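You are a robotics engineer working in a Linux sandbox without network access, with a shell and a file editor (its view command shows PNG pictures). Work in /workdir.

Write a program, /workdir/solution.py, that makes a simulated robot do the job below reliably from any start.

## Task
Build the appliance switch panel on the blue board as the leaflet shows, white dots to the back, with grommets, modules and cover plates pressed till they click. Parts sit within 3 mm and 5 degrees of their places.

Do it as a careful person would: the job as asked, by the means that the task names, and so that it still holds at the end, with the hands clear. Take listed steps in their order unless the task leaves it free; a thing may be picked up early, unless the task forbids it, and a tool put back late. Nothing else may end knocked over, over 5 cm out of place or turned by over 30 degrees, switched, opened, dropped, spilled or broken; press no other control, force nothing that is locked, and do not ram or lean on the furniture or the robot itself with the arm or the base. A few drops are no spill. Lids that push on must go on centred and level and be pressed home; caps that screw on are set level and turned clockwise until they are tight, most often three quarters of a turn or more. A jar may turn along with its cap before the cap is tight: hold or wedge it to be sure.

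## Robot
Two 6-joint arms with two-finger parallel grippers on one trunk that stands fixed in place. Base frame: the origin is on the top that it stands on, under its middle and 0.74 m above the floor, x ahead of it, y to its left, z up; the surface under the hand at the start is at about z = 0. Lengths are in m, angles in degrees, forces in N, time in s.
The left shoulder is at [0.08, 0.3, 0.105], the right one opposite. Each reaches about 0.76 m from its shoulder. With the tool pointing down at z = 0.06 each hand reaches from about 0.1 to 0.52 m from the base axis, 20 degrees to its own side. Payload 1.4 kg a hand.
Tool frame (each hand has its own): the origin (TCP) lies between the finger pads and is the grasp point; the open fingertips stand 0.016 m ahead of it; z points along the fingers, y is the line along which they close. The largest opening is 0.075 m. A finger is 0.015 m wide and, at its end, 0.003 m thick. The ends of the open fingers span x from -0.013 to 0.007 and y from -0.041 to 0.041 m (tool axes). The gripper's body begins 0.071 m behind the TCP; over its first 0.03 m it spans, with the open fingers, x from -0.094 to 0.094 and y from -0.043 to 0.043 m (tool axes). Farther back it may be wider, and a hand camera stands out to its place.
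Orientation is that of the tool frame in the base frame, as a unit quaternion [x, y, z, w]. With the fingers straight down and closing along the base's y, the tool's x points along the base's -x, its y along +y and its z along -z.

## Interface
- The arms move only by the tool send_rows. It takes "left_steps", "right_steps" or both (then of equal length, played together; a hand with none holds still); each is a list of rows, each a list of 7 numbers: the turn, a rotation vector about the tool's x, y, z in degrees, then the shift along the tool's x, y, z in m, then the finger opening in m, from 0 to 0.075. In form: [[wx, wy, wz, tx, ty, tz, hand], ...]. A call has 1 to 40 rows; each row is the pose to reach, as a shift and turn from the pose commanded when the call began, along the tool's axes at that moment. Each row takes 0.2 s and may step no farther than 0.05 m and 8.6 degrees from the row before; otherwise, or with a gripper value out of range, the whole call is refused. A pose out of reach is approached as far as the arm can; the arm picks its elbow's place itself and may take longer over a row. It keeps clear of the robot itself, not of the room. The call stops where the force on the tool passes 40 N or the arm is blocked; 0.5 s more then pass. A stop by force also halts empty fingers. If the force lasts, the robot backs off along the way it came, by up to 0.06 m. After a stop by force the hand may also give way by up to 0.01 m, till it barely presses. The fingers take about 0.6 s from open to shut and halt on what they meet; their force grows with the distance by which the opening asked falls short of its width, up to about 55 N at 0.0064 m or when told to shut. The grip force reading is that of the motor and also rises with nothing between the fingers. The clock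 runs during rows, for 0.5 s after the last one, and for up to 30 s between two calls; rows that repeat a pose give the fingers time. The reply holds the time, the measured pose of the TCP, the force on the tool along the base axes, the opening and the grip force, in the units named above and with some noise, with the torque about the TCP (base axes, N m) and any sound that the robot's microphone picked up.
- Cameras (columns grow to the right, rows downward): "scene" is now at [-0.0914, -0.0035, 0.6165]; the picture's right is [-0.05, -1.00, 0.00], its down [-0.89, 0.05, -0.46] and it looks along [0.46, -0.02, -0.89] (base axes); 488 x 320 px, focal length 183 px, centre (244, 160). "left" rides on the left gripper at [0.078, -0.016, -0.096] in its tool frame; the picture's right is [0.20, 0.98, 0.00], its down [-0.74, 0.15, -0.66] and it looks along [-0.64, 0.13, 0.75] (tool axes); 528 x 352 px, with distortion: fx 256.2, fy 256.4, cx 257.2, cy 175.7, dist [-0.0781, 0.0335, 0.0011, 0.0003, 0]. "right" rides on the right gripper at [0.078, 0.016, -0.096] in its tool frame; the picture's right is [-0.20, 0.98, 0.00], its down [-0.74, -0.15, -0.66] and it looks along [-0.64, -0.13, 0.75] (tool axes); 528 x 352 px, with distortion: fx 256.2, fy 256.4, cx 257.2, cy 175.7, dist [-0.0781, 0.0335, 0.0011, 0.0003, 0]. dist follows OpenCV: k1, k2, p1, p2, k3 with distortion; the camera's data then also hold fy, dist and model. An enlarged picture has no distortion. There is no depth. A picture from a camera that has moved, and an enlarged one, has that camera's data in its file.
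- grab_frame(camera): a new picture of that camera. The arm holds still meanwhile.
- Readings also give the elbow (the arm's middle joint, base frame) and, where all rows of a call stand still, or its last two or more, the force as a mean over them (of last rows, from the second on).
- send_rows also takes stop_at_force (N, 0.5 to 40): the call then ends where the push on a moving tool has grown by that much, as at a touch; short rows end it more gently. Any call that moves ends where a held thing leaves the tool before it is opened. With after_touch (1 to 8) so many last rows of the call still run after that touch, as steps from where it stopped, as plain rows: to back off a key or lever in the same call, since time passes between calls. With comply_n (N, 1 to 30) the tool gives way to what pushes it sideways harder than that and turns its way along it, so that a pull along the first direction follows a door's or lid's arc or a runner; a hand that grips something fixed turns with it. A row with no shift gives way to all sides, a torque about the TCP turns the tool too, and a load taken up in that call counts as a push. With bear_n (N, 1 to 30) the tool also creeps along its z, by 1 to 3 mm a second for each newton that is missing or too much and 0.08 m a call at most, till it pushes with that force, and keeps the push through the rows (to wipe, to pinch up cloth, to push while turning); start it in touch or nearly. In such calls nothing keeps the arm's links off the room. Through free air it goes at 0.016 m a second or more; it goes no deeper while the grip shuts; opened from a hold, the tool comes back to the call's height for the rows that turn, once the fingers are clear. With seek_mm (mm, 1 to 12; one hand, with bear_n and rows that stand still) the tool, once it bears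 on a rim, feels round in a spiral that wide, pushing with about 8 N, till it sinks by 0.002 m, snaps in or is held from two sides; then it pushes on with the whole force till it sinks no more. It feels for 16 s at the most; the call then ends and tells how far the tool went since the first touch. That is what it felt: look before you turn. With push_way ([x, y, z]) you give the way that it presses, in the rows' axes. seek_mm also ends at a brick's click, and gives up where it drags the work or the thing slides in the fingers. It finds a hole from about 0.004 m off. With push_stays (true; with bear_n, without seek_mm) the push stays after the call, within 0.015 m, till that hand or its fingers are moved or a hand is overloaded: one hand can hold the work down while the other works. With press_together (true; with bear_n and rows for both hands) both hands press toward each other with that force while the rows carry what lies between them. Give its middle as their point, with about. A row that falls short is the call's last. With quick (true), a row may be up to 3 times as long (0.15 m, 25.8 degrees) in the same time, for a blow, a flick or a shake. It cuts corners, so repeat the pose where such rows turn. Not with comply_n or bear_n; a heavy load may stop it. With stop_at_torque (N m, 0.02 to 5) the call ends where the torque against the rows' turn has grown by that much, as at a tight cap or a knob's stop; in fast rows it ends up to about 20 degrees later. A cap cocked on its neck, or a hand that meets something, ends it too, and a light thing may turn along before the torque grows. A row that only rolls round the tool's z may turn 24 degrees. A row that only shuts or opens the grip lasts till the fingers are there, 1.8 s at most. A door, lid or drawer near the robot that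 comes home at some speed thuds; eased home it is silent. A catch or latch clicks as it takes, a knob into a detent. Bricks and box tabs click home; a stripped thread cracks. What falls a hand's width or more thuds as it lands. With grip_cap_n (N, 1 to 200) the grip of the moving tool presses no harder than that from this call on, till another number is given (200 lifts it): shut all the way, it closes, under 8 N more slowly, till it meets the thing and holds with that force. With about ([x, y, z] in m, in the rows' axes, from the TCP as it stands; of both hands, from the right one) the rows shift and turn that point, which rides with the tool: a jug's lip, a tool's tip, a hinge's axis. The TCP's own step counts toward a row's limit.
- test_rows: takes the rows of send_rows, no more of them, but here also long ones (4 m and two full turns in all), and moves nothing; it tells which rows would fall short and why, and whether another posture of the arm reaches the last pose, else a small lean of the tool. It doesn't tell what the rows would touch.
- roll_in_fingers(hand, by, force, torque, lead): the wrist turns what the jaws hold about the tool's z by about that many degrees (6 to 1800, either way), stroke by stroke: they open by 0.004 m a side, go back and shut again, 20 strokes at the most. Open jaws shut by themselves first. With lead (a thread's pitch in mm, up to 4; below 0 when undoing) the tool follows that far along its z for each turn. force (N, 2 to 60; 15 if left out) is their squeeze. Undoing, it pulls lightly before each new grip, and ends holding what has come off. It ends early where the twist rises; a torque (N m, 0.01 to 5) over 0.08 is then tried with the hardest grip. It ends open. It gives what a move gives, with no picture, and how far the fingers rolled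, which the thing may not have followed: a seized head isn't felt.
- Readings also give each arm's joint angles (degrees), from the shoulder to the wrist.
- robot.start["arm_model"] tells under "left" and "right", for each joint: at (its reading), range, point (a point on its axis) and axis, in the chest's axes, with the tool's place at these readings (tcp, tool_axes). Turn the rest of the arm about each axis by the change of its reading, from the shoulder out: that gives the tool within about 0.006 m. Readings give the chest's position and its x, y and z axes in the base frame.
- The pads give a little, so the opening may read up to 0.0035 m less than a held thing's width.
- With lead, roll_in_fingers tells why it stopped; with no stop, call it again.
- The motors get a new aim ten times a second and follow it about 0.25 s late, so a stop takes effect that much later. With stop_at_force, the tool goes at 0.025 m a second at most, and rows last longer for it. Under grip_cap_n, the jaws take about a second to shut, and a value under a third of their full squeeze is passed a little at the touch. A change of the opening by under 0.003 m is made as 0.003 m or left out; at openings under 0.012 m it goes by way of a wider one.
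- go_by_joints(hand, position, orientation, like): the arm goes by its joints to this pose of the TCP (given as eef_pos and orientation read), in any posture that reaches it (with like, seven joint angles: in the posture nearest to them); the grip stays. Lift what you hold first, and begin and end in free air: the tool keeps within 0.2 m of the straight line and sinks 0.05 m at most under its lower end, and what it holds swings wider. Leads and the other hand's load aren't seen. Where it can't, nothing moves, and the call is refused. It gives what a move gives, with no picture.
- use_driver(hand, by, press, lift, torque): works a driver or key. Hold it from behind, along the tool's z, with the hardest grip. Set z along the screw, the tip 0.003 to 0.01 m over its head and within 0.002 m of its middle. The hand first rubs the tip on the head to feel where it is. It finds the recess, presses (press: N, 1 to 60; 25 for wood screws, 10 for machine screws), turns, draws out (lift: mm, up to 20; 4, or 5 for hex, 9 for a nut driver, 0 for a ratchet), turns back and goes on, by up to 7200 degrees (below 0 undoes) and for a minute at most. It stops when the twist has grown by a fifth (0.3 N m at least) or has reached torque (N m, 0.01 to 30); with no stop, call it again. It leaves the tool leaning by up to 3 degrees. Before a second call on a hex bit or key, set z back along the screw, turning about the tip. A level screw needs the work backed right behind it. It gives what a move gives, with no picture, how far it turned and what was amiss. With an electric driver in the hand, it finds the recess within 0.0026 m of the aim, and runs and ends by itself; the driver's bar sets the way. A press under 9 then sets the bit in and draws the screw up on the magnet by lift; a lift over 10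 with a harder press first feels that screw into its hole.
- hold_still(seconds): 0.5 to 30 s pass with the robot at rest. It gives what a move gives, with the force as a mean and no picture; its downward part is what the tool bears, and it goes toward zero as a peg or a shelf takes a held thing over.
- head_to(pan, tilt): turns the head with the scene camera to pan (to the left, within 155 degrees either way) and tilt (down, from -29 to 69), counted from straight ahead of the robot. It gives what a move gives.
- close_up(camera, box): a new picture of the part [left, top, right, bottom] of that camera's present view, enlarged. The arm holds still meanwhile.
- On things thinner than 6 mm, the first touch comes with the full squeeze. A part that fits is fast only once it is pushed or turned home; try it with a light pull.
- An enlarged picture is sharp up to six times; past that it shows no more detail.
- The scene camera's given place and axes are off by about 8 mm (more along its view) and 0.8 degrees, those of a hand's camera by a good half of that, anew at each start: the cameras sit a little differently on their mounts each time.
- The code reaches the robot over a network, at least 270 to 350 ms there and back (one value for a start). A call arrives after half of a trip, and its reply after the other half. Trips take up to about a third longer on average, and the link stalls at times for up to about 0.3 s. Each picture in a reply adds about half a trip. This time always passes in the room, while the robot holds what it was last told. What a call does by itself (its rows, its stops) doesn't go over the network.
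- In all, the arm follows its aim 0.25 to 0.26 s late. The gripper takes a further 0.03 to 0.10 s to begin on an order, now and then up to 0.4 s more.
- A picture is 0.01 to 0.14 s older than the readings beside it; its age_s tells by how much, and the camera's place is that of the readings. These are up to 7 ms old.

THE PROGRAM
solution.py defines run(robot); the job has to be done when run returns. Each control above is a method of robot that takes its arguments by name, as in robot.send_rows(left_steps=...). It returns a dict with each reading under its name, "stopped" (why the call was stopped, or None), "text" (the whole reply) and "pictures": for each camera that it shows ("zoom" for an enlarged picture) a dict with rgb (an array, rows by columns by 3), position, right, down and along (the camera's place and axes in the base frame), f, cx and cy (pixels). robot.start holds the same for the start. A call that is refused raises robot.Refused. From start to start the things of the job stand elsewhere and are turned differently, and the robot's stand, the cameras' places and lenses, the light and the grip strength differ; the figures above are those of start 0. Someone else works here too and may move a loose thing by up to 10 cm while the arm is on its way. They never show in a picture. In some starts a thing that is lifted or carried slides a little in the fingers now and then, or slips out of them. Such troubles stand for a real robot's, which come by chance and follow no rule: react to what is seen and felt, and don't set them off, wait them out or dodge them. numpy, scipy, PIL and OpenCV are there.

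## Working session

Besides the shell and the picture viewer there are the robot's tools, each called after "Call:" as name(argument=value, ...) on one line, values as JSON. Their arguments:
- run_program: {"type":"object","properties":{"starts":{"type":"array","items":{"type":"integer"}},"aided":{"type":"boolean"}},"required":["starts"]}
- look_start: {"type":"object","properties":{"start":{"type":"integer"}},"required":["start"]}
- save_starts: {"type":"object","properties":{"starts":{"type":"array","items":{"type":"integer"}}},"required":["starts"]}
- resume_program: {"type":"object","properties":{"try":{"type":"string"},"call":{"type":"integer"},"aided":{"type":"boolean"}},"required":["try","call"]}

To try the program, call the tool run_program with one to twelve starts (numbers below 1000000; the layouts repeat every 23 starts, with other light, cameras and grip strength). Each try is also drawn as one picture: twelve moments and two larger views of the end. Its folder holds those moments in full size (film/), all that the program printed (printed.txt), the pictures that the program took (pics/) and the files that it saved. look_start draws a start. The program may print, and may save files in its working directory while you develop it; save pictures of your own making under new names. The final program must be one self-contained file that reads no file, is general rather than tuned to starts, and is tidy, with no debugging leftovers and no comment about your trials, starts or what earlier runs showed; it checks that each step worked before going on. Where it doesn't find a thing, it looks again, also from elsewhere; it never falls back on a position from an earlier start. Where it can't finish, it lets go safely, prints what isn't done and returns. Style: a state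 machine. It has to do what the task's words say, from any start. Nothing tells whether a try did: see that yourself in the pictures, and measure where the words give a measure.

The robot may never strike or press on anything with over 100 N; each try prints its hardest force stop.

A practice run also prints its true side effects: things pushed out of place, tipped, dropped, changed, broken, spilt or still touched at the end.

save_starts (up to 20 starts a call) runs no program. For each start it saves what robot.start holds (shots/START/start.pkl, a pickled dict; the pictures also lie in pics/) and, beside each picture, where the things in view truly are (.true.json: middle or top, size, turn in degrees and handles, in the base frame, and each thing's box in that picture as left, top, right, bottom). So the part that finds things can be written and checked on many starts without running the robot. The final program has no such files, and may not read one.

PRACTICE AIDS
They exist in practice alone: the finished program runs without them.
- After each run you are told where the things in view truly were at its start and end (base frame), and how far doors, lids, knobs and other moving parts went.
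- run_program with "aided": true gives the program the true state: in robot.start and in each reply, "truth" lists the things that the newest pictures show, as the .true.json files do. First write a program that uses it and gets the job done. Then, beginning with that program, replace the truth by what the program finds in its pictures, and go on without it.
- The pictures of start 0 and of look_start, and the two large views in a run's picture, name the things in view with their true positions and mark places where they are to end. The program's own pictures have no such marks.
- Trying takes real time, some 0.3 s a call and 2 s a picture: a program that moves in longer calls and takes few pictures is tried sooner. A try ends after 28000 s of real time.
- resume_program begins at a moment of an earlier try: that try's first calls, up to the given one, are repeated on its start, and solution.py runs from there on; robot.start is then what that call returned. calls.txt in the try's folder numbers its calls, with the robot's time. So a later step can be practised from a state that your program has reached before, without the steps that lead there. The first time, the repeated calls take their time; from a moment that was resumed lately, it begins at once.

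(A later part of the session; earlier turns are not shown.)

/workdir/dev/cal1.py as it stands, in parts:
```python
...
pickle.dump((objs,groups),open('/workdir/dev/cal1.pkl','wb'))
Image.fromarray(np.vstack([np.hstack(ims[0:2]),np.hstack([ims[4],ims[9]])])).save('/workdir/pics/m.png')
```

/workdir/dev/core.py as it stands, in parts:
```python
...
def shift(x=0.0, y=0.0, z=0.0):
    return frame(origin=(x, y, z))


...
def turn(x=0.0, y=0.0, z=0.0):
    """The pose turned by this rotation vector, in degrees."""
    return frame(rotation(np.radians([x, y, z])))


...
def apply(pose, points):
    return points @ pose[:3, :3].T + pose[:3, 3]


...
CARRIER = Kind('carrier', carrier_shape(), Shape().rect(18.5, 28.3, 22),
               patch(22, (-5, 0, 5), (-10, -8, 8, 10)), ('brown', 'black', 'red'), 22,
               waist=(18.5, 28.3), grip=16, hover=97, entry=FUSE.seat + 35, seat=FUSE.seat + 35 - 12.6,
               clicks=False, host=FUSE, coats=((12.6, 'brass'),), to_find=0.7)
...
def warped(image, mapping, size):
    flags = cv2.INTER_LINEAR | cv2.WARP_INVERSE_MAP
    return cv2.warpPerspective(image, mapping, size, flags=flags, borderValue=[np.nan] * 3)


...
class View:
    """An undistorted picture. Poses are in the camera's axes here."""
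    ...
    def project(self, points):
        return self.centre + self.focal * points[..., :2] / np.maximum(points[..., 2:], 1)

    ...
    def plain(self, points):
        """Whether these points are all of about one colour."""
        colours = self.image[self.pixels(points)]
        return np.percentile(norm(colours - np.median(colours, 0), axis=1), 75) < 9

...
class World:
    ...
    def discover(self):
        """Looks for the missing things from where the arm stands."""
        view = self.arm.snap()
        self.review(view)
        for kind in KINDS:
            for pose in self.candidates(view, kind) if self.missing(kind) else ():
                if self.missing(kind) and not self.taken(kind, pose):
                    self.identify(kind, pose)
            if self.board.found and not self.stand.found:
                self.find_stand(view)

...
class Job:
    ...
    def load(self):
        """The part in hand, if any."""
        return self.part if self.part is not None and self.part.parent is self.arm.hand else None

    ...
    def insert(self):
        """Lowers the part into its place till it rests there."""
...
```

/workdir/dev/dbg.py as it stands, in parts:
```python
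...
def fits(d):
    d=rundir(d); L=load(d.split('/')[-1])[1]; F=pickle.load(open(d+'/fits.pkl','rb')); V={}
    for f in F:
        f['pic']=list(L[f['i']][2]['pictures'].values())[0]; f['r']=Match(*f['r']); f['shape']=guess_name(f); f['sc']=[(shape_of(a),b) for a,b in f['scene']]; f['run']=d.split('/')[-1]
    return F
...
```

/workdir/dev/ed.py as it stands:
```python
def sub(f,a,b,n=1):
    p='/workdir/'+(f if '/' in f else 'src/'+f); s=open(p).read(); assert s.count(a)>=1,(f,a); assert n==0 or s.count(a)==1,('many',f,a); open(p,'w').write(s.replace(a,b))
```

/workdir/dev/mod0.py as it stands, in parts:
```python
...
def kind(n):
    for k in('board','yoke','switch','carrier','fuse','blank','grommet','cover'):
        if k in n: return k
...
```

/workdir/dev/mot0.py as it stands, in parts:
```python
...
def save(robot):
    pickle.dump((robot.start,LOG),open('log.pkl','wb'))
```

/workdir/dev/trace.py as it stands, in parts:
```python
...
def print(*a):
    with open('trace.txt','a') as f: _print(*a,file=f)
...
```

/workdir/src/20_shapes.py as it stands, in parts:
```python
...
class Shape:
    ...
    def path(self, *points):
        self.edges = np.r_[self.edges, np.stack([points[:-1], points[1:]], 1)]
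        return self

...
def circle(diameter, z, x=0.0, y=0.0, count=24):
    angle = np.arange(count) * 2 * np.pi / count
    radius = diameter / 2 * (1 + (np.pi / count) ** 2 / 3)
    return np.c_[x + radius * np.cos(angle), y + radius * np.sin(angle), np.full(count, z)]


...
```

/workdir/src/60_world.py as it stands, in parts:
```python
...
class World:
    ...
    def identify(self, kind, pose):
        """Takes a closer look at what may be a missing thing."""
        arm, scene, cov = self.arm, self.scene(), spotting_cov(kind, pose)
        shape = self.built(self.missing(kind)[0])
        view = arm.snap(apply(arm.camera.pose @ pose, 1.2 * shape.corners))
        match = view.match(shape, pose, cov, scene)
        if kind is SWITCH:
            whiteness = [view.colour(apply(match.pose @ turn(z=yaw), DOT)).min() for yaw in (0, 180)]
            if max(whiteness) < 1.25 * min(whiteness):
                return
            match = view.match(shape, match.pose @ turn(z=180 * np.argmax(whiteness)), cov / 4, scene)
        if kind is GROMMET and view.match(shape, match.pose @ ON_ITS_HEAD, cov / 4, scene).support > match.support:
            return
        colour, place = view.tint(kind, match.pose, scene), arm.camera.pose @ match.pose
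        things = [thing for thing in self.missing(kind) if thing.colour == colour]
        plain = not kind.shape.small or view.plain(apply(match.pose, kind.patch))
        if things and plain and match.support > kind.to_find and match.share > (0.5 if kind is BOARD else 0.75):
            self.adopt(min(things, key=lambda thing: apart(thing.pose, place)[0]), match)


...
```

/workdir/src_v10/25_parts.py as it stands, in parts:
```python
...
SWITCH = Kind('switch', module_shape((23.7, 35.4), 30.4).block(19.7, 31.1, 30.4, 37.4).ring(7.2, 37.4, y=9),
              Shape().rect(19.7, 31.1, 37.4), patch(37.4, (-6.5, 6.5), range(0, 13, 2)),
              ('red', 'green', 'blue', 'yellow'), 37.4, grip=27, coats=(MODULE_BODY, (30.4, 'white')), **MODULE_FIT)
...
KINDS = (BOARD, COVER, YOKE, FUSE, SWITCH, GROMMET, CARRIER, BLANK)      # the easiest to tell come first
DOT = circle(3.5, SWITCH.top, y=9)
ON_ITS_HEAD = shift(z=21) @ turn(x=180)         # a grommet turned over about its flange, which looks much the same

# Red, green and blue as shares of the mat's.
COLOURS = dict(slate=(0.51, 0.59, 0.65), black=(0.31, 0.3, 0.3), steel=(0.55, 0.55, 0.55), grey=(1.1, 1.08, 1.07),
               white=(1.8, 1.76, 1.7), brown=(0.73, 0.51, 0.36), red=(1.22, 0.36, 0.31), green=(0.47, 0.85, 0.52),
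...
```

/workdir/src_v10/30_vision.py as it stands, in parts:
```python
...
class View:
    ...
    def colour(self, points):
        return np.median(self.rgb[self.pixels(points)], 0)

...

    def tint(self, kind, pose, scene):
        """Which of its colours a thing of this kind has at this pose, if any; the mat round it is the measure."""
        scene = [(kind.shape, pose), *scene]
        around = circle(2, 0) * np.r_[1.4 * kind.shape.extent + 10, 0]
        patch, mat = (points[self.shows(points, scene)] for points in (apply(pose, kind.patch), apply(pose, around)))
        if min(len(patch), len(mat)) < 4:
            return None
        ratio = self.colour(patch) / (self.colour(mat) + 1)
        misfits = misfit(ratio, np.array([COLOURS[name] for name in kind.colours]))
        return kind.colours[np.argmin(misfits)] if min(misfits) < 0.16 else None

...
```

```bash
cd /workdir/dev; cat dbg.py res.py drop2.py rec.py opt.py trace.py build.py sh.py lg.py ev.py
```

```text
import sys,pickle,time; sys.path.insert(0,'/workdir/dev')
from core import *
from sh import load,mont,rundir
np.set_printoptions(precision=2,suppress=True,linewidth=200)
U=np.r_[[1/DEG]*3,[1]*3]
def draw(view,items,scene=(),k=2,im=None):
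    if im is None: im=cv2.resize((255*(view.rgb/255.)**.7).astype(np.uint8),None,fx=k,fy=k,interpolation=cv2.INTER_CUBIC)
    for sh,T in items:
        P,_,_=view.samples(sh,T,[s for s in scene if s[1] is not T])
        for x,y in np.round((view.project(P)+.5)*k-.5).astype(int): im[y,x]=(255,0,255); im[y,x+1]=(0,255,0); im[y+1,x]=(255,0,255); im[y+1,x+1]=(0,255,0)
    return im
class Fake:
    def __init__(s,run): s.start,s.log=load(run); s.i=0
    def __getattr__(s,n):
        def f(**k):
            while s.log[s.i][0]!=n: s.i+=1
            s.i+=1; s.last=s.log[s.i-1][2]; return s.last
        return f
import glob
KN={k.name:k for k in KINDS+(STAND,)}
def shape_of(n): return KN[n].shape if isinstance(n,str) else hand_shape(round(n,1))
def guess_name(f):
    n=f['shape']
    if isinstance(n,str) or 'calibrate' in f['by']: return n
    return {220:'board',50:'yoke',59:'cover',34.6:'module',0:'grommet',24.5:'carrier',297:'leaflet'}.get(round(n,1),n)
KN['module']=FUSE
def fits(d):
    d=rundir(d); L=load(d.split('/')[-1])[1]; F=pickle.load(open(d+'/fits.pkl','rb')); V={}
    for f in F:
        f['pic']=list(L[f['i']][2]['pictures'].values())[0]; f['r']=Match(*f['r']); f['shape']=guess_name(f); f['sc']=[(shape_of(a),b) for a,b in f['scene']]; f['run']=d.split('/')[-1]
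    return F
def job(run,i=None):
    """the job's state at the last checkpoint up to call i"""
    import core
    G=core.__dict__
    if '_load' not in G: exec(open('/workdir/dev/rec.py').read().replace('View.__init__,View.match=_init,_match',''),G)
    C=pickle.load(open(rundir(run)+'/chk.pkl','rb')); key=[k for k in C if i is None or k[0]<=i][-1]
    class R: Refused=KeyError
    return G['_load'](C[key],R())
"""res.py RUN call stop [meddle]: builds solution.py to resume from that checkpoint"""
import sys,pickle,base64,subprocess
from sh import rundir
C=pickle.load(open(rundir(sys.argv[1])+'/chk.pkl','rb')); key=[k for k in C if k[0]==int(sys.argv[2])][-1]
open('res_data.py','w').write('_STOP=%s\n_RESUME=(%r,%r)\n'%(sys.argv[3],key[1],base64.b85encode(C[key])))
subprocess.run(['python3','build.py','rec.py','res_data.py','trace.py']+sys.argv[4:]); print(key)
_DROPS=5
def _meddle(J,robot):
    seed=int(abs(robot.start['right_joint angles'][1])*10+abs(robot.start['head pan, tilt'][0])*100); rng=np.random.default_rng(seed)
    steps={int(rng.choice(g)) for g in ([0,1,2,3],[4,5,6,7],[8,9,10,11],[12,13,14],[15,16])}
    if _RESUME: steps={s for s in steps if s>len(J.fitted)}
    def carry(f=J.carry):
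        n=len(J.fitted)
        if n in steps and J.plan.on_board:
            steps.discard(n); a=J.arm; k=J.part.kind
            up,on=J.planner.route(J.hand_at(k.hover-k.seat),0,J.part); a.travel(up,20); u=rng.uniform(.05,1.0); j0=a.joints
            a.travel([j0+(on[0]-j0)*u],20)
            a.asked=J.plan.grip.width+12; a.send([a.aim]*2+[a.aim@shift(*rng.normal(size=2)*4,0)]); a.grip(0)
            raise Setback('DROP %s'%J.part.middle.round())
        return f()
    J.carry=carry
import pickle as _pk, time as _time, sys as _sys, io as _io, zlib as _zl, base64 as _b64
np.set_printoptions(precision=2,suppress=True,linewidth=200)
_U=np.r_[[1/DEG]*3,[1]*3]
_FITS=[]; _REC=[]
def _name(shape):
    for k in KINDS+(STAND,):
        if k.shape is shape: return k.name
    for k in KINDS:
        if len(shape.corners)>=len(k.shape.corners) and np.allclose(shape.corners[:len(k.shape.corners)],k.shape.corners) and np.allclose(shape.edges[:len(k.shape.edges)],k.shape.edges): return k.name
    return float(2*abs(shape.corners[0,1]))
_vi,_vm=View.__init__,View.match
def _init(s,p):
    _vi(s,p); s.index=len(_REC[0].log)-1 if _REC else -1
def _match(s,shape,pose,cov,scene):
    r=_vm(s,shape,pose,cov,scene); f=_sys._getframe(1)
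    if f.f_code.co_name!='refined': _FITS.append(dict(i=s.index,by=f.f_code.co_name+'<'+f.f_back.f_code.co_name,shape=_name(shape),pose=pose,cov=cov,scene=[(_name(a),b) for a,b in scene],r=tuple(r)))
    return r
View.__init__,View.match=_init,_match
def _slim(r): return {**r,'pictures':{c:{a:b for a,b in p.items() if a!='rgb'} for c,p in (r.get('pictures') or {}).items()}}
class Rec:
    """records every call"""
    def __init__(s,robot): s._r=robot; s.start=robot.start; s.log=[]; s.Refused=robot.Refused; s.tag=''; _REC[:]=[s]; _FITS.clear(); s.chk={}
    def __getattr__(s,n):
        def f(**k):
            r=getattr(s._r,n)(**k); s.log.append((n,k,_slim(r),s.tag))
            ex=[x for x in r.get('text','').split('\n') if x and not x.startswith(('left_','right_','chest','head','clock','left joints','right joints','stops so far'))]
            if ex and n not in('close_up','grab_frame','test_rows'): print('   >>',len(s.log)-1,' | '.join(ex)[:300])
            return r
        return f
    def save(s): _pk.dump((s.start,s.log),open('log.pkl','wb')); _pk.dump(_FITS,open('fits.pkl','wb')); _pk.dump(s.chk,open('chk.pkl','wb'))
def _dump(J):
    """the job's state, with classes, kinds and the robot by name"""
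    G=globals(); names={id(v):k for k,v in G.items() if isinstance(v,(Kind,type,Shape)) and not k.startswith('_') and (not isinstance(v,type) or v.__module__==Job.__module__)}
    class P(_pk.Pickler):
        def persistent_id(s,o):
            if o is J.robot: return 'robot'
            if isinstance(o,View): return ('view',o.focal,tuple(o.centre),tuple(o.size))
            return names.get(id(o))
    b=_io.BytesIO(); keep=[a.reply for a in(J.fitter,J.helper)]
    for a in(J.fitter,J.helper): a.reply={k:v for k,v in a.reply.items() if k not in('pictures','truth','arm_model')}
    P(b).dump({k:v for k,v in J.__dict__.items() if not callable(v) or k=='robot'})
    J.fitter.reply,J.helper.reply=keep
    return _zl.compress(b.getvalue(),1)
def _load(data,robot):
    class Un(_pk.Unpickler):
        def persistent_load(s,p):
            if p=='robot': return robot
            if isinstance(p,tuple):
                v=View.__new__(View); v.focal,v.centre,v.size=p[1],np.array(p[2]),np.array(p[3]); return v
            return globals()[p]
    J=Job.__new__(Job); J.__dict__.update(Un(_io.BytesIO(_zl.decompress(data))).load()); return J
def kind_of(n):
    for k,w in((BOARD,'mounting board'),(YOKE,'grid yoke'),(SWITCH,'switch module'),(CARRIER,'fuse carrier'),(FUSE,'fuse module'),(BLANK,'blank module'),(GROMMET,'cable grommet'),(COVER,'brass cover')):
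        if w in n: return k
_STOP=17
_STOP=globals().get('_STOP',17); _RESUME=globals().get('_RESUME')
def _trace(J,robot):
    for st in State:
        n=st.name.lower()
        if hasattr(J,n):
            def w(f=getattr(J,n),n=n):
                robot.tag=n
                if n=='choose' and len(J.fitted)>=_STOP: return State.FINISH
                if n in('choose','recover','search'): robot.chk[len(robot.log),n]=_dump(J)
                x=''
                if n=='approach': g=J.plan.grip; x='%s at %s side %d lean %d%s%s'%(J.part,J.part.pose[:3,3].round(),heading(g.hold),np.degrees(np.arccos(-g.hold[2,2])),'' if J.plan.on_board else ' RELAY','' if J.arm is J.fitter else ' LEFT')+(' FALLEN t%.0f w%.0f pick%.0f put%.0f ->t%.0f %s'%(tilt(J.part.pose),g.width,lean_of(J.part.pose@g.hold),lean_of(J.plan.goal@g.hold),tilt(J.plan.goal),J.plan.goal[:2,3].round()) if J.part.fallen else '')
                if n=='carry': x='open %.1f in hand %s'%(J.arm.opening,off(J.present_grip.hold,J.plan.grip.hold)*_U)
                if n=='release': x='F %s'%[round(max(l[2].get('right_contact_force',[0,0,0])[2] for l in robot.log[-3:]))]
                print('[%d t%.0f] %s %s'%(len(robot.log),J.arm.reply['clock'],n,x))
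                r=f()
                if n=='search': print('   missing',[str(t) for t in J.world.missing()])
                return r
            setattr(J,n,w)
    def watch(f=J.watch):
        e=f(); s=[x['r'][3] for x in _FITS if x['i']==len(robot.log)-1][::2]
        print('     %d'%(len(robot.log)-1),e*_U,'F',np.array(J.arm.reply['right_contact_force']),np.array(s)); return e
    J.watch=watch
    if '_meddle' in globals(): _meddle(J,robot)
_print=print
def print(*a):
    with open('trace.txt','a') as f: _print(*a,file=f)
def run(robot):
    robot=Rec(robot)
    try:
        if _RESUME: J=_load(_b64.b85decode(_RESUME[1]),robot); state=State[_RESUME[0].upper()]
        else: J=Job(robot); state=State.PREPARE
        _trace(J,robot); J.run(state); _print('fitted',len(J.fitted),'calls',len(robot.log))
    finally: robot.save()

def _best(s,h,f=Hunt.best):
    r=f(s,h); print('L%d '%(len(_REC[0].log)-1)+(' '.join('%.2f t%.0f'%(l.score,tilt(l.pose)) for l in r[:3])+' @%d,%d,%d'%tuple(apply(r[0].pose,s.shape.middle)) if r else '-')); return r
Hunt.best=_best
"""build.py [extra dev files...]: concatenates src/*.py (+ extras) into solution.py; always writes dev/core.py"""
import sys,glob
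core='\n\n'.join(open(f).read() for f in sorted(glob.glob('/workdir/src/*.py')))
open('/workdir/dev/core.py','w').write(core)
open('/workdir/solution.py','w').write(core+''.join('\n\n'+open('/workdir/dev/'+f).read() for f in sys.argv[1:]))
"""sh.py run cols scale [tags or indices or a:b] -> pics/m.png"""
import sys,pickle,glob,numpy as np,cv2
from PIL import Image
def rundir(d): return sorted(glob.glob('/workdir/runs/*'))[-1] if d=='last' else sorted(glob.glob('/workdir/runs/'+(d.replace(':','_start') if ':' in d else d if '_' in d else d+'_*')))[-1]
class Lazy(dict):
    def __missing__(s,k):
        assert k=='rgb'; return np.array(Image.open(s['file']))[...,:3]
def load(d):
    d=rundir(d); st,L=pickle.load(open(d+'/log.pkl','rb')); Z=[r for n,k,r,t in L if n=='close_up']
    fs=sorted(glob.glob(d+'/pics/*zoom.png'),key=lambda f:int(f.split('/')[-1].split('_')[0]))
    for r,f in zip(Z[::-1],fs[::-1]): r['pictures']['zoom']=Lazy(r['pictures']['zoom'],file=f)
    return st,L
def mont(ims,cols,k=1,out='m'):
    w,h=int(528*k),int(352*k); M=np.zeros((h*((len(ims)+cols-1)//cols),w*cols,3),np.uint8)
    for i,m in enumerate(ims): M[i//cols*h:][:h,i%cols*w:][:,:w]=cv2.resize(m,(w,h),interpolation=cv2.INTER_AREA if m.shape[1]>w else cv2.INTER_CUBIC)
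    Image.fromarray(M).save(f'/workdir/pics/{out}.png')
if __name__=='__main__':
    st,L=load(sys.argv[1]); sel=sys.argv[4:]; ims=[]
    for i,(n,k,r,tag) in enumerate(L):
        if n=='close_up' and(tag in sel or str(i) in sel or any(':' in s and int(s.split(':')[0])<=i<int(s.split(':')[1]) for s in sel)):
            m=r['pictures']['zoom']['rgb'].copy(); cv2.putText(m,str(i),(4,22),0,.7,(255,0,255),2); ims.append(m)
    mont(ims,int(sys.argv[2]),float(sys.argv[3])); print(len(ims))
from dbg import *
st,L=load(rundir(sys.argv[1]).split('/')[-1]); a,b=map(int,sys.argv[2].split(':'))
for i in range(a,b):
    n,k,r,tag=L[i]
    if 'right_eef_pos' not in r: continue
    s=k.get('right_steps'); o={x:y for x,y in k.items() if 'steps' not in x and x!='push_way'}
    print(i,tag,n,len(s) if s else '',(np.array(s[-1])*([1]*3+[1e3]*4)).round(1) if s else '',o or '','t%.1f'%r['clock'],np.array(r['right_eef_pos'])*1e3,'F',np.array(r['right_contact_force']),'o%.1f'%(r['right_opening']*1e3),'g',r['right_grip_force'],r['stopped'] or '')
if len(sys.argv)>3: print(L[int(sys.argv[3])][2]['text'],L[int(sys.argv[3])][2].keys())
"""ev.py run [starts]: only the unusual lines"""
import sys,subprocess,glob,re
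ss=sys.argv[2:] or sorted((d.split('start')[1] for d in glob.glob(f'/workdir/runs/{sys.argv[1]}_*')),key=int)
for s in ss:
    print('==',s); n=0
    for l in subprocess.run(['python3','brief.py',f'{sys.argv[1]}:{s}'],capture_output=True,text=True).stdout.split('\n'):
        l=re.sub(r'<>> \d+ stopped in row \d+ \(right hand\): the held thing left the tool>(?! <)','',l)
        if '<' in l or 'RELAY' in l and 'cover' not in l or 'LEFT' in l:
            l=re.sub(r'c\(o\d+ x0.0 z0.0 r0\)|\d+:rec |\d+:sea ?|\(right hand\)|>> |in row \d+ ','',l); l=re.sub(r'<(\w+): the arm was stopped on its way \(.*?\)>',r'<\1 stop>',l).replace('the held thing left the tool','LEFT-TOOL')
            n+=1
            if n<8: print(re.sub(r' +',' ',l)[:420])
```

```bash
cd /workdir/dev; export OMP_NUM_THREADS=1; cat > lab.py <<'E'
from dbg import *
import glob
out=[]; data=[]
for d in sorted(glob.glob('/workdir/runs/04[45]_*')):
    run=d.split('/')[-1]
    F=fits(run)
    for f in F:
        if f['shape']=='carrier' and f['by'].startswith('identify') and f['r'].support>0.7:
            v=View(f['pic']); P=f['r'].pose
            xs,ys=np.meshgrid(np.linspace(-10,10,80),np.linspace(15,-15,120))
            px=v.project(apply(P,np.stack([xs,ys,22+0*xs],-1).reshape(-1,3))).reshape(120,80,2).astype(np.float32)
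            im=cv2.remap(v.rgb,px,None,cv2.INTER_CUBIC)
            cam=f['pic']; 
            data.append((run,f['i'],f['by'],P,f['pic']['file'],v.focal,v.centre))
            im=np.ascontiguousarray(im); cv2.putText(im,run.split('start')[1]+('r' if 'reclaim' in f['by'] else ''),(1,10),0,.35,(255,0,255),1); cv2.putText(im,str(f['i']),(1,117),0,.35,(255,0,255),1)
            out.append(im)
pickle.dump(data,open('lab.pkl','wb'))
n=16; M=np.zeros((120*((len(out)+n-1)//n),80*n,3),np.uint8)
for i,m in enumerate(out): M[i//n*120:][:120,i%n*80:][:,:80]=m
from PIL import Image
Image.fromarray(M).save('/workdir/pics/m.png'); print(len(out))
E
python3 lab.py
```

```text
87
```

View /workdir/pics/m.png

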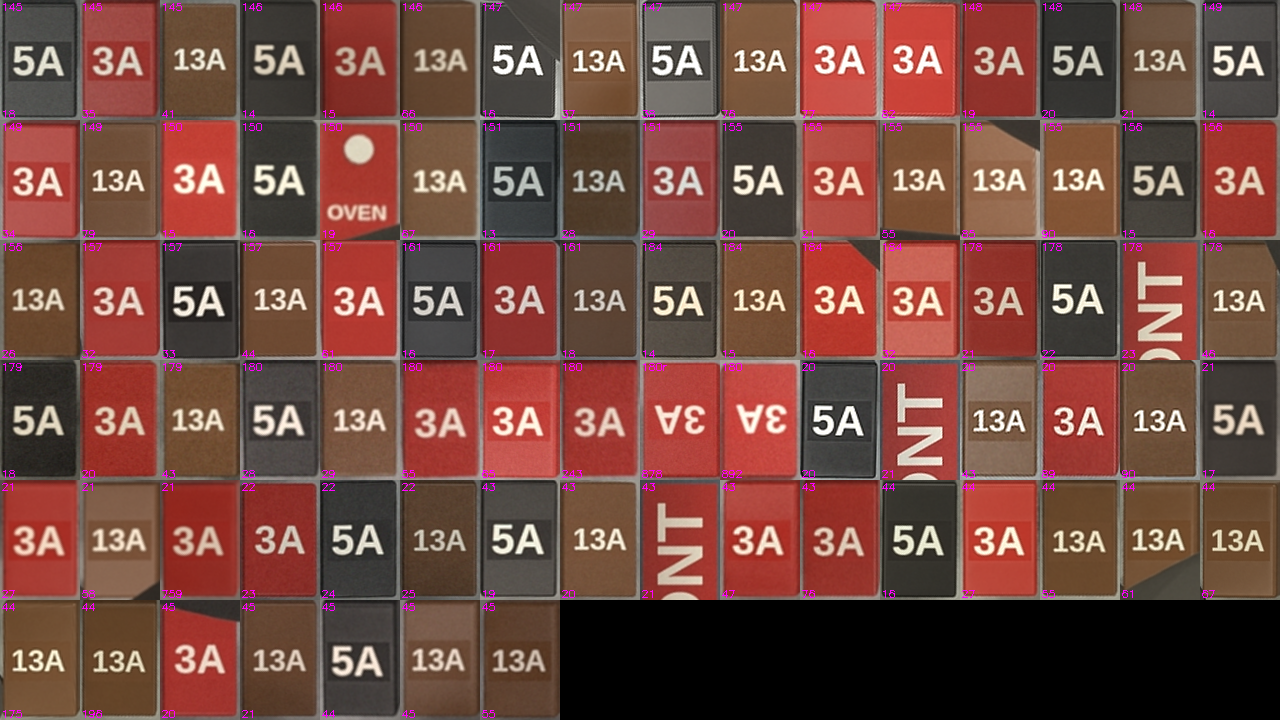

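```bash
cd /workdir/dev; export OMP_NUM_THREADS=1; cat > lab2.py <<'E'
from dbg import *
import glob
LETTER = cv2.polylines(np.zeros((26, 24), np.float32), [np.array([(3, 22), (12, 3), (21, 22), (18, 17), (6, 17)])], False, 1, 3)
LETTER=cv2.GaussianBlur(LETTER,(0,0),1)
def reads(v,pose):
    plane = pose @ shift(-8, 5, CARRIER.top) @ np.diag([0.25, -0.25, 1, 1])
    face = warped(v.image, v.lens @ plane[:3, [0, 1, 3]], (64, 40))[...,2]
    return cv2.matchTemplate(np.nan_to_num(face), LETTER, cv2.TM_CCOEFF_NORMED).max()
R=[]
for d in sorted(glob.glob('/workdir/runs/0[34]*_*')):
    run=d.split('/')[-1]
    try: F=fits(run)
    except Exception as e: continue
    for f in F:
        if f['shape']=='carrier' and f['by'].startswith('identify') and f['r'].support>0.7 and f['r'].share>.75:
            try: v=View(f['pic'])
            except Exception: continue
            P=f['r'].pose
            if not v.plain(apply(P,CARRIER.patch)): continue
            a,b=reads(v,P),reads(v,P@turn(z=180)); R.append((a-b,a,b,run,f['i'],f['by']))
R.sort(); print(len(R))
for r in R[:25]: print('%.2f %.2f %.2f'%r[:3],*r[3:])
print(np.percentile([r[0] for r in R],[5,25,50,75,95]))
E
time python3 lab2.py
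```

```text
166
-0.32 0.50 0.82 045_start180 892 identify<discover
-0.29 0.50 0.79 045_start180 878 identify<reclaim
0.21 0.69 0.49 045_start178 22 identify<discover
0.21 0.71 0.50 038_start139 18 identify<discover
0.21 0.71 0.50 045_start22 24 identify<discover
0.21 0.71 0.49 045_start43 19 identify<discover
0.22 0.73 0.52 039_start131 13 identify<discover
0.22 0.74 0.52 038_start131 12 identify<discover
0.22 0.71 0.49 045_start20 20 identify<discover
0.22 0.73 0.51 042_start153 15 identify<discover
0.22 0.72 0.50 038_start126 15 identify<discover
0.22 0.74 0.52 042_start131 14 identify<discover
0.22 0.73 0.50 038_start127 16 identify<discover
0.22 0.73 0.51 045_start44 16 identify<discover
0.22 0.72 0.50 044_start148 20 identify<discover
0.23 0.72 0.49 037_start110 18 identify<discover
0.23 0.73 0.50 042_start142 16 identify<discover
0.23 0.74 0.52 044_start150 16 identify<discover
0.23 0.74 0.51 044_start156 15 identify<discover
0.23 0.73 0.50 042_start154 13 identify<discover
0.23 0.71 0.49 038_start128 12 identify<discover
0.23 0.74 0.51 038_start134 27 identify<discover
0.23 0.73 0.50 044_start149 14 identify<discover
0.23 0.73 0.50 044_start151 13 identify<discover
0.23 0.72 0.49 041_start139 17 identify<discover
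[0.22 0.24 0.31 0.39 0.41]
real	0m12.704s
user	0m11.332s
sys	0m0.524s
```

```bash
cd /workdir/dev; export OMP_NUM_THREADS=1; cp -r ../src ../src_v11; cat > /tmp/e.py <<'E'
import sys; sys.path.insert(0,'/workdir/dev')
from ed import sub
sub('25_parts.py',"""DOT = circle(3.5, SWITCH.top, y=9)
""","""DOT = circle(3.5, SWITCH.top, y=9)
# The A with which each carrier's rating ends, in pixels of a quarter mm.
STROKES = np.array([[(3, 22), (12, 3), (21, 22), (18, 17), (6, 17)]])
LETTER = cv2.GaussianBlur(cv2.polylines(np.zeros((26, 24), np.float32), STROKES, False, 1, 3), (0, 0), 1)
""")
sub('30_vision.py',"""    def tint(self, kind, pose, scene):
""","""    def mark(self, kind, pose):
        \"\"\"How plainly a switch at this pose shows its white dot at the back, or a carrier its rating upright.\"\"\"
        if kind is SWITCH:
            return self.colour(apply(pose, DOT)).min()
        plane = pose @ shift(-8, 5, kind.top) @ np.diag([0.25, -0.25, 1, 1])
        label = warped(self.image, self.lens @ plane[:3, [0, 1, 3]], (64, 40))[..., 2]
        return cv2.matchTemplate(np.nan_to_num(label), LETTER, cv2.TM_CCOEFF_NORMED).max()

    def tint(self, kind, pose, scene):
""")
sub('60_world.py',"""        if kind is SWITCH:
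            whiteness = [view.colour(apply(match.pose @ turn(z=yaw), DOT)).min() for yaw in (0, 180)]
            if max(whiteness) < 1.25 * min(whiteness):
                return
            match = view.match(shape, match.pose @ turn(z=180 * np.argmax(whiteness)), cov / 4, scene)
""","""        if kind is SWITCH or kind is CARRIER:
            marks = [view.mark(kind, match.pose @ turn(z=yaw)) for yaw in (0, 180)]
            if max(marks) < 1.25 * min(marks):
                return
            match = view.match(shape, match.pose @ turn(z=180 * np.argmax(marks)), cov / 4, scene)
""")
E
python3 /tmp/e.py; python3 build.py rec.py opt.py trace.py; grep -n "^\[8[5-9]\|^\[9[0-9]" ../runs/045_start180/trace.txt | cut -c1-170 | head -60; python3 -c "
import pickle;print([k for k in pickle.load(open('/workdir/runs/045_start180/chk.pkl','rb')) if 800<k[0]<950])"
```

```text
8:[86 t134] align 
12:[91 t140] insert 
14:[95 t146] press 
254:[852 t1320] set_down 
255:[860 t1332] search 
257:[860 t1332] choose 
258:[860 t1332] hunt 
261:[879 t1355] search 
263:[879 t1355] choose 
264:[879 t1355] approach red carrier at [ 210. -557.   -0.] side 0 lean 0
266:[886 t1374] recover 
267:[887 t1376] search 
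269:[893 t1386] choose 
270:[893 t1386] approach red carrier at [ 195. -615.    0.] side 180 lean 0
271:[901 t1397] grasp 
272:[905 t1402] carry open 28.0 in hand [-0.23 -0.45  0.15 -0.62  0.17 -0.52]
273:[909 t1412] align 
277:[915 t1419] insert 
279:[920 t1427] press 
280:[922 t1431] release F [5]
281:[926 t1438] check 
283:[927 t1438] choose 
284:[927 t1438] approach brass cover at [403.  22.  -0.] side 0 lean 6
285:[944 t1466] grasp 
286:[947 t1470] carry open 58.4 in hand [ 0.02 -0.36 -0.04  0.82 -0.11 -1.49]
289:[949 t1474] recover 
291:[950 t1475] search 
293:[950 t1475] choose 
294:[950 t1475] hunt 
297:[967 t1506] search 
299:[967 t1506] choose 
300:[967 t1506] approach brass cover at [404.  22.  -0.] side 0 lean 6
301:[985 t1547] grasp 
302:[988 t1551] carry open 58.4 in hand [-0.31 -0.1  -0.09  0.2  -0.06  0.07]
303:[992 t1559] align 
307:[997 t1564] insert 
[(816, 'search'), (816, 'choose'), (834, 'search'), (834, 'choose'), (860, 'search'), (860, 'choose'), (879, 'search'), (879, 'choose'), (886, 'recover'), (887, 'search'), (893, 'choose'), (927, 'choose'), (949, 'recover')]
```

```bash
cd /workdir/dev; python3 res.py 045:180 860 17
```

```text
(860, 'choose')
```

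Call:
resume_program(try="045_start180", call=860)

```text
start 180: the program ran to its end; ended at 1645 s after 197 calls; force stops 0; side effects: none; picture: runs/046_start180/film.png
truly, at the start (base frame, m): blue mounting board middle [0.319, -0.219, 0.033], turned -91.0 degrees; grid yoke middle [0.124, -0.097, 0.004], turned -53.0 degrees; grid yoke middle [0.299, -0.011, 0.004], turned -82.0 degrees; brown fuse carrier middle [0.345, -0.555, 0.011], turned -53.0 degrees; black fuse carrier middle [0.251, -0.358, 0.011], turned -103.0 degrees; cable grommet middle [0.277, -0.572, 0.008], turned -120.0 degrees; brass cover plate middle [0.406, 0.013, 0.008], turned -83.0 degrees; cable grommet middle [0.487, -0.398, 0.008], turned -92.0 degrees; brass cover plate middle [0.496, -0.018, 0.008], turned -86.0 degrees; red switch module middle [0.419, -0.438, 0.019], turned -60.0 degrees; green switch module middle [0.311, -0.356, 0.019], turned -92.0 degrees; blue switch module middle [0.443, -0.498, 0.019], turned -94.0 degrees; yellow switch module middle [0.323, -0.505, 0.019], turned -104.0 degrees; grey blank module middle [0.489, -0.27, 0.018], turned -127.0 degrees; white fuse module middle [0.289, -0.447, 0.018], turned -109.0 degrees; white fuse module middle [0.383, -0.497, 0.018], turned -90.0 degrees
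truly, at the end (base frame, m): blue mounting board middle [0.319, -0.219, 0.033], turned -91.0 degrees; grid yoke middle [0.359, -0.22, 0.06], turned -91.0 degrees; grid yoke middle [0.279, -0.218, 0.06], turned -91.0 degrees; brown fuse carrier middle [0.279, -0.205, 0.078], turned -90.0 degrees; black fuse carrier middle [0.279, -0.233, 0.078], turned -90.0 degrees; red fuse carrier middle [0.278, -0.261, 0.078], turned -90.0 degrees; brass cover plate middle [0.359, -0.22, 0.064], turned -91.0 degrees; brass cover plate middle [0.279, -0.219, 0.064], turned -91.0 degrees; red switch module middle [0.36, -0.178, 0.063], turned -91.0 degrees; green switch module middle [0.359, -0.206, 0.063], turned -90.0 degrees; blue switch module middle [0.359, -0.234, 0.063], turned -91.0 degrees; yellow switch module middle [0.358, -0.262, 0.063], turned -90.0 degrees; grey blank module middle [0.28, -0.177, 0.062], turned -91.0 degrees; white fuse module middle [0.279, -0.205, 0.062], turned -90.0 degrees; white fuse module middle [0.279, -0.233, 0.062], turned -91.0 degrees; white fuse module middle [0.278, -0.261, 0.062], turned -90.0 degrees
fitted 17 calls 197
```

```bash
cd /workdir; grep -v "^     " runs/046_start180/trace.txt | cut -c1-150 | head -40; cat src/10_geometry.py src/20_shapes.py src/40_belief.py
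```

```text
[0 t1332] choose 
[0 t1332] hunt 
L8 2.08 t0 @209,-556,10
L17 1.97 t2 1.83 t11 1.82 t27 @209,-557,10
[19 t1355] search 
   missing []
[19 t1355] choose 
[19 t1355] approach red carrier at [ 210. -557.   -0.] side 0 lean 0
APPROACH: the red carrier is not where it was
[24 t1373] recover 
[25 t1376] search 
   missing []
[30 t1380] choose 
[30 t1380] approach red carrier at [ 196. -616.    0.] side 180 lean 0
[38 t1394] grasp 
[42 t1400] carry open 28.0 in hand [ 0.17 -0.02  0.35  0.09  0.03 -0.18]
[46 t1409] align 
[51 t1415] insert 
[56 t1422] press 
[58 t1426] release F [5]
[62 t1434] check 
[63 t1434] choose 
[63 t1434] approach brass cover at [403.  22.  -0.] side 0 lean 6
[79 t1460] grasp 
[82 t1463] choose 
[82 t1463] carry open 58.4 in hand [0. 0. 0. 0. 0. 0.]
[86 t1470] set_down 
[101 t1493] search 
   missing []
[101 t1493] choose 
[101 t1493] approach brass cover at [404.  23.   0.] side 0 lean 6
[119 t1517] grasp 
[122 t1521] carry open 58.4 in hand [-0.31  0.07  0.05 -0.79 -0.05 -0.19]
[126 t1529] align 
[132 t1536] insert 
[137 t1544] press 
   >> 141 heard: snap
[143 t1557] release F [19]
[147 t1563] check 
[147 t1563] choose 
# ---------------------------------------------------------------- geometry

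inv = np.linalg.inv
norm = np.linalg.norm


def frame(axes=None, origin=(0, 0, 0)):
    pose = np.eye(4)
    pose[:3, 3] = origin
    if axes is not None:
        pose[:3, :3] = axes
    return pose


def shift(x=0.0, y=0.0, z=0.0):
    return frame(origin=(x, y, z))


def rotation(vector):
    return cv2.Rodrigues(np.asarray(vector, float))[0]


def turn(x=0.0, y=0.0, z=0.0):
    """The pose turned by this rotation vector, in degrees."""
    return frame(rotation(np.radians([x, y, z])))


def from_twist(twist):
    return frame(rotation(twist[:3]), twist[3:])


def to_twist(pose):
    return np.r_[Rotation.from_matrix(pose[:3, :3]).as_rotvec(), pose[:3, 3]]


def adjoint(pose):
    """Carries a twist from the axes of this pose to the axes it is given in."""
    axes = pose[:3, :3]
    return np.block([[axes, 0 * axes], [np.cross(pose[:3, 3], axes.T).T, axes]])


def apply(pose, points):
    return points @ pose[:3, :3].T + pose[:3, 3]


def raised(pose, height):
    return shift(z=height) @ pose


def heading(pose):
    """The direction of the pose's x axis from above, in degrees."""
    return np.arctan2(pose[1, 0], pose[0, 0]) / DEG


def tilt(pose):
    """The angle of the pose's z axis from the upright, in degrees."""
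    return np.arccos(np.clip(pose[2, 2], -1, 1)) / DEG


def facing(way):
    """The least turn that takes the z axis to this direction."""
    return frame(Rotation.align_vectors([way], [(0, 0, 1)])[0].as_matrix())


def apart(first, second):
    """The distance and the angle in degrees between two poses."""
    twist = to_twist(inv(first) @ second)
    return norm(twist[3:]), norm(twist[:3]) / DEG


def off(pose, goal):
    """The twist from the goal to the pose, along the base's axes."""
    return np.r_[Rotation.from_matrix(pose[:3, :3] @ goal[:3, :3].T).as_rotvec(), pose[:3, 3] - goal[:3, 3]]


def within(twist, limits):
    return (np.abs(twist) < limits).all()


def spread(lean, yaw, across, up):
    """Limits or standard deviations for a twist, from degrees and mm."""
    return np.array([lean * DEG, lean * DEG, yaw * DEG, across, across, up])
# ---------------------------------------------------------------- shapes

Solid = namedtuple('Solid', 'corners planes')


class Shape:
    """The edges of a thing and the convex solids that hide what lies behind it.

    Its x axis points right and its y axis to the back; z = 0 is its underside.
    """

    def __init__(self):
        self.edges = np.zeros((0, 2, 3))
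        self.solids = []
        self.corners = np.zeros((0, 3))

    @property
    def extent(self):
        """Half its width and half its length."""
        return np.abs(self.corners[:, :2]).max(0)

    @property
    def small(self):
        return self.extent.max() < 30

    @property
    def cell(self):
        """The grain at which it is looked for."""
        return 1.25 if self.small else 2.5

    @property
    def middle(self):
        return np.array([0, 0, self.corners[:, 2].max() / 2])

    @property
    def radius(self):
        return norm(self.corners - self.middle, axis=1).max()

    def path(self, *points):
        self.edges = np.r_[self.edges, np.stack([points[:-1], points[1:]], 1)]
        return self

    def rect(self, width, length, z, x=0.0, y=0.0):
        points = rectangle(width, length, z, x, y)
        return self.path(*points, points[0])

    def ring(self, diameter, z, x=0.0, y=0.0):
        points = circle(diameter, z, x, y)
        return self.path(*points, points[0])

    def solid(self, *rings):
        points = np.concatenate(rings)
        self.solids.append(Solid(points, np.unique(ConvexHull(points).equations.round(6), axis=0)))
        self.corners = np.r_[self.corners, points]
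        return self

    def box(self, width, length, low, high, x=0.0, y=0.0):
        return self.solid(rectangle(width, length, low, x, y), rectangle(width, length, high, x, y))

    def outline(self, width, length, low, high, y=0.0):
        for foot in rectangle(width, length, low, 0, y):
            self.path(foot, foot + (0, 0, high - low))
        return self.rect(width, length, low, y=y).rect(width, length, high, y=y)

    def block(self, width, length, low, high):
        return self.outline(width, length, low, high).box(width, length, low, high)

    def walls(self, outer, inner, low, high, y=0.0):
        for side in (-1, 1):
            self.box((outer[0] - inner[0]) / 2, outer[1], low, high, side * (outer[0] + inner[0]) / 4, y)
            self.box(outer[0], (outer[1] - inner[1]) / 2, low, high, 0, y + side * (outer[1] + inner[1]) / 4)
        return self

    def add(self, other, pose):
        """Takes in another shape at this pose."""
        self.edges = np.r_[self.edges, apply(pose, other.edges)]
        self.solids += [Solid(apply(pose, corners), planes @ inv(pose)) for corners, planes in other.solids]
        self.corners = np.r_[self.corners, apply(pose, other.corners)]
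        return self

    def distance(self, points):
        """About how far each point lies outside the shape."""
        return np.min([(points @ planes[:, :3].T + planes[:, 3]).max(1) for _, planes in self.solids], 0)


def rectangle(width, length, z, x=0.0, y=0.0):
    return np.array([(x + i * width / 2, y + j * length / 2, z) for i, j in ((-1, -1), (1, -1), (1, 1), (-1, 1))])


def circle(diameter, z, x=0.0, y=0.0, count=24):
    angle = np.arange(count) * 2 * np.pi / count
    radius = diameter / 2 * (1 + (np.pi / count) ** 2 / 3)
    return np.c_[x + radius * np.cos(angle), y + radius * np.sin(angle), np.full(count, z)]


PLATE_TOP, BOX_FLOOR, BOX_RIM = 20.9, 23.7, 55.5
BACK, FRONT = 40.0, -40.0
COLUMNS, PITCH = (-42.0, -14.0, 14.0, 42.0), 28.0
YOKE_TOP, FLANGE_LOW, FLANGE_TOP = 8.0, 20.3, 23.0
COVER_TOP, COVER_WALL, WINDOW = 15.8, 3.0, (111.6, 38.1)


def board_shape():
    shape = Shape().block(200, 220, 0, PLATE_TOP).rect(69, 20, PLATE_TOP, y=-94.2)
    for y in (BACK, FRONT):
        shape.outline(140, 56, PLATE_TOP, BOX_RIM, y).rect(134.6, 50.6, BOX_RIM, y=y).ring(19.9, BOX_FLOOR, y=y)
        shape.walls((140, 56), (134.6, 50.6), PLATE_TOP, BOX_RIM, y).box(140, 56, PLATE_TOP, BOX_FLOOR, y=y)
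        for side in (-1, 1):
            shape.rect(9.2, 13.8, BOX_RIM, side * 62.9, y).box(4, 4, BOX_RIM, 66, side * 63.6, y)
    for x in COLUMNS:
        shape.rect(26.3, 14.3, PLATE_TOP, x, 96.5)
    return shape


def yoke_shape():
    shape = Shape().outline(140, 50, 0, YOKE_TOP).walls((140, 50), (109.5, 36.3), 0, YOKE_TOP)
    for x in COLUMNS:
        shape.rect(25.5, 36.3, YOKE_TOP, x).rect(25.5, 36.3, 0, x)
    for x in (-PITCH, 0, PITCH):
        shape.box(2.5, 37, 0, YOKE_TOP, x)
    return shape.rect(6, 6, YOKE_TOP, -63.6).rect(6, 6, YOKE_TOP, 63.6)


def module_shape(head, top):
    shape = Shape().block(23.55, 34.6, 2.5, FLANGE_LOW).block(26.7, 42.1, FLANGE_LOW, FLANGE_TOP)
    return shape.rect(20.5, 31.6, 0).box(20.5, 31.6, 0, 2.5).block(*head, FLANGE_TOP, top)


def grommet_shape():
    shape = Shape().ring(27, 15).ring(27, 6).ring(11.2, 15).ring(17.1, 0).ring(10, 0)
    return shape.solid(circle(26.8, 6), circle(26.8, 15)).solid(circle(17, 0), circle(18.3, 2), circle(18.3, 6))


def carrier_shape():
    shape = Shape().block(13.9, 24.5, 1.7, 12.6).rect(11, 21.5, 0).box(11, 21.5, 0, 1.7)
    return shape.block(18.5, 28.3, 12.6, 22)


def cover_shape():
    shape = Shape().outline(152, 59, 0, COVER_TOP).rect(*WINDOW, COVER_TOP)
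    shape.rect(*WINDOW, 12.2).outline(146, 53, 0, 12.2)
    return shape.walls((152, 59), WINDOW, 12.2, COVER_TOP).walls((152, 59), (146, 53), 0, COVER_TOP)


def stand_shape():
    """The leaflet, an A3 sheet of three by three pictures that leans back on its stand.

    Its sides count several times, as they alone tell one column of pictures from the next.
    """
    sheet = Shape().rect(420, 297, 0, y=148.5)
    for width, height in ((400, 256), (133.3, 256), (400, 85.3)):
        sheet.rect(width, height, 0, y=138)
    for x in (-210, -200, 200, 210) * 4:
        sheet.path((x, 10, 0), (x, 266, 0))
    leaning = shift(z=2) @ turn(x=60)
    face, foot = apply(leaning, rectangle(420, 297, 0, y=148.5)), rectangle(420, 170, 0, y=85)
    return Shape().add(sheet, leaning).solid(face, foot)


POST = Shape().solid(circle(84, 0), circle(84, 700))        # of the robot's head
ARM_FOOT = Shape().solid(circle(84, 0), circle(84, 130)).box(72, 200, 0, 6)
NEXT_BENCH = Shape().box(900, 400, 0, 135, x=300, y=-730)       # with the things on it; y counts from the board
FINGERTIP = 16.0
TIPS, WRIST = np.array([0, 0, FINGERTIP]), np.array([-43, 0, -165])
FINGER_SECTIONS = ((FINGERTIP, -5.8, 3.0), (-10.6, -27.5, 7.6), (-66, -78, 31.0))     # z, far x, thickness


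@cache
def hand_shape(opening):
    """The fingers at this opening and the gripper's body, in the tool's axes."""
    shape = Shape()
    for side in (-1, 1):
        rings = [np.array([(x, side * (opening / 2 + y), z) for x in (6.2, far) for y in (0, thick)])
                 for z, far, thick in FINGER_SECTIONS]
        shape.solid(rings[0], rings[1]).solid(rings[1], rings[2])
        tip, knee, root = rings
        shape.path(knee[1] + 0.4 * (root[1] - knee[1]), knee[1], tip[1], tip[0], tip[2],
                   knee[2] + 0.3 * (root[2] - knee[2]))
    return shape.box(100, 104, -105, -69, x=-35)


def hand_spheres(opening, camera):
    """Spheres (x, y, z, radius) that cover the hand, with more room the farther they are from the tips."""
    depth, far, thick = np.array(FINGER_SECTIONS)[::-1].T
    spheres = []
    for z in (15, 11, 6, 0, -5, -11, -17, -24, -33, -44, -55, -66):
        for x in np.linspace(6, np.interp(z, depth, far), 5):
            spheres += [(x, side * (opening / 2 + y), z, np.interp(z, (-66, -24, 15), (7, 1.5, 1)))
                        for side in (-1, 1) for y in (0, np.interp(z, depth, thick))]
    spheres += [(x, y, -85, 22) for x in np.linspace(-72, 0, 4) for y in np.linspace(-45, 45, 5)]
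    spheres += [(-43, 0, z, 40) for z in (-120, -150, -185)]
    cube = apply(camera, np.array([0, 0, -18]))
    spheres += [(*cube, 27)] + [(*point, 12) for point in np.linspace(cube, (0, 0, -118), 5)]
    return np.array(spheres)
# ---------------------------------------------------------------- belief

class Belief:
    """A Kalman filter over all uncertain poses and arm errors."""

    def __init__(self):
        self.cov = np.zeros((0, 0))
        self.owners = []

    def add(self, deviations, correct):
        """Takes on new unknowns; correct(change) is called with each change of them."""
        slot = slice(len(self.cov), len(self.cov) + len(deviations))
        self.cov = np.pad(self.cov, (0, len(deviations)))
        self.owners.append((slot, correct))
        self.loosen(slot, deviations)
        return slot

    def loosen(self, slot, deviations):
        self.cov[slot, slot] += np.diag(deviations ** 2)

    def fade(self, slot, deviations, keep=0.0):
        """Forgets all but a share of what is known of these unknowns."""
        self.cov[slot, :] *= keep
        self.cov[:, slot] *= keep
        self.loosen(slot, deviations * np.sqrt(1 - keep ** 2))

    def update(self, slopes, surprise, noise):
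        gain = self.cov @ slopes.T @ inv(slopes @ self.cov @ slopes.T + noise)
        self.cov -= gain @ slopes @ self.cov
        self.cov = (self.cov + self.cov.T) / 2
        change = gain @ surprise
        for slot, correct in self.owners:
            correct(change[slot])


class Body:
    """Something at an uncertain offset from its parent; with no parent, from the base frame."""

    def __init__(self, belief, parent, offset, deviations):
        self.belief, self.parent, self.offset = belief, parent, offset
        self.slot = belief.add(deviations, self.correct)

    def correct(self, twist):
        self.offset = self.offset @ from_twist(twist)

    def attach(self, parent, offset, deviations):
        self.parent, self.offset = parent, offset
        self.belief.fade(self.slot, deviations)

    @property
    def pose(self):
        return self.offset if self.parent is None else self.parent.pose @ self.offset

    def slopes(self):
        """The twist of this body for a change in each of the filter's unknowns."""
        if self.parent is None:
            slopes = np.zeros((6, len(self.belief.cov)))
        else:
            slopes = adjoint(inv(self.offset)) @ self.parent.slopes()
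        slopes[:, self.slot] += np.eye(6)
        return slopes

    def seen_from(self, camera):
        """Its pose in the camera's axes, that pose's slopes and its covariance."""
        pose = inv(camera.pose) @ self.pose
        slopes = self.slopes() - adjoint(inv(pose)) @ camera.slopes()
        return pose, slopes, slopes @ self.belief.cov @ slopes.T

    def observe(self, camera, match):
        pose, slopes, _ = self.seen_from(camera)
        surprise = to_twist(inv(pose) @ match.pose) + match.twist
        self.belief.update(slopes, surprise, match.cov + np.diag(spread(0.15, 0.1, 0.1, 0.1) ** 2))
```

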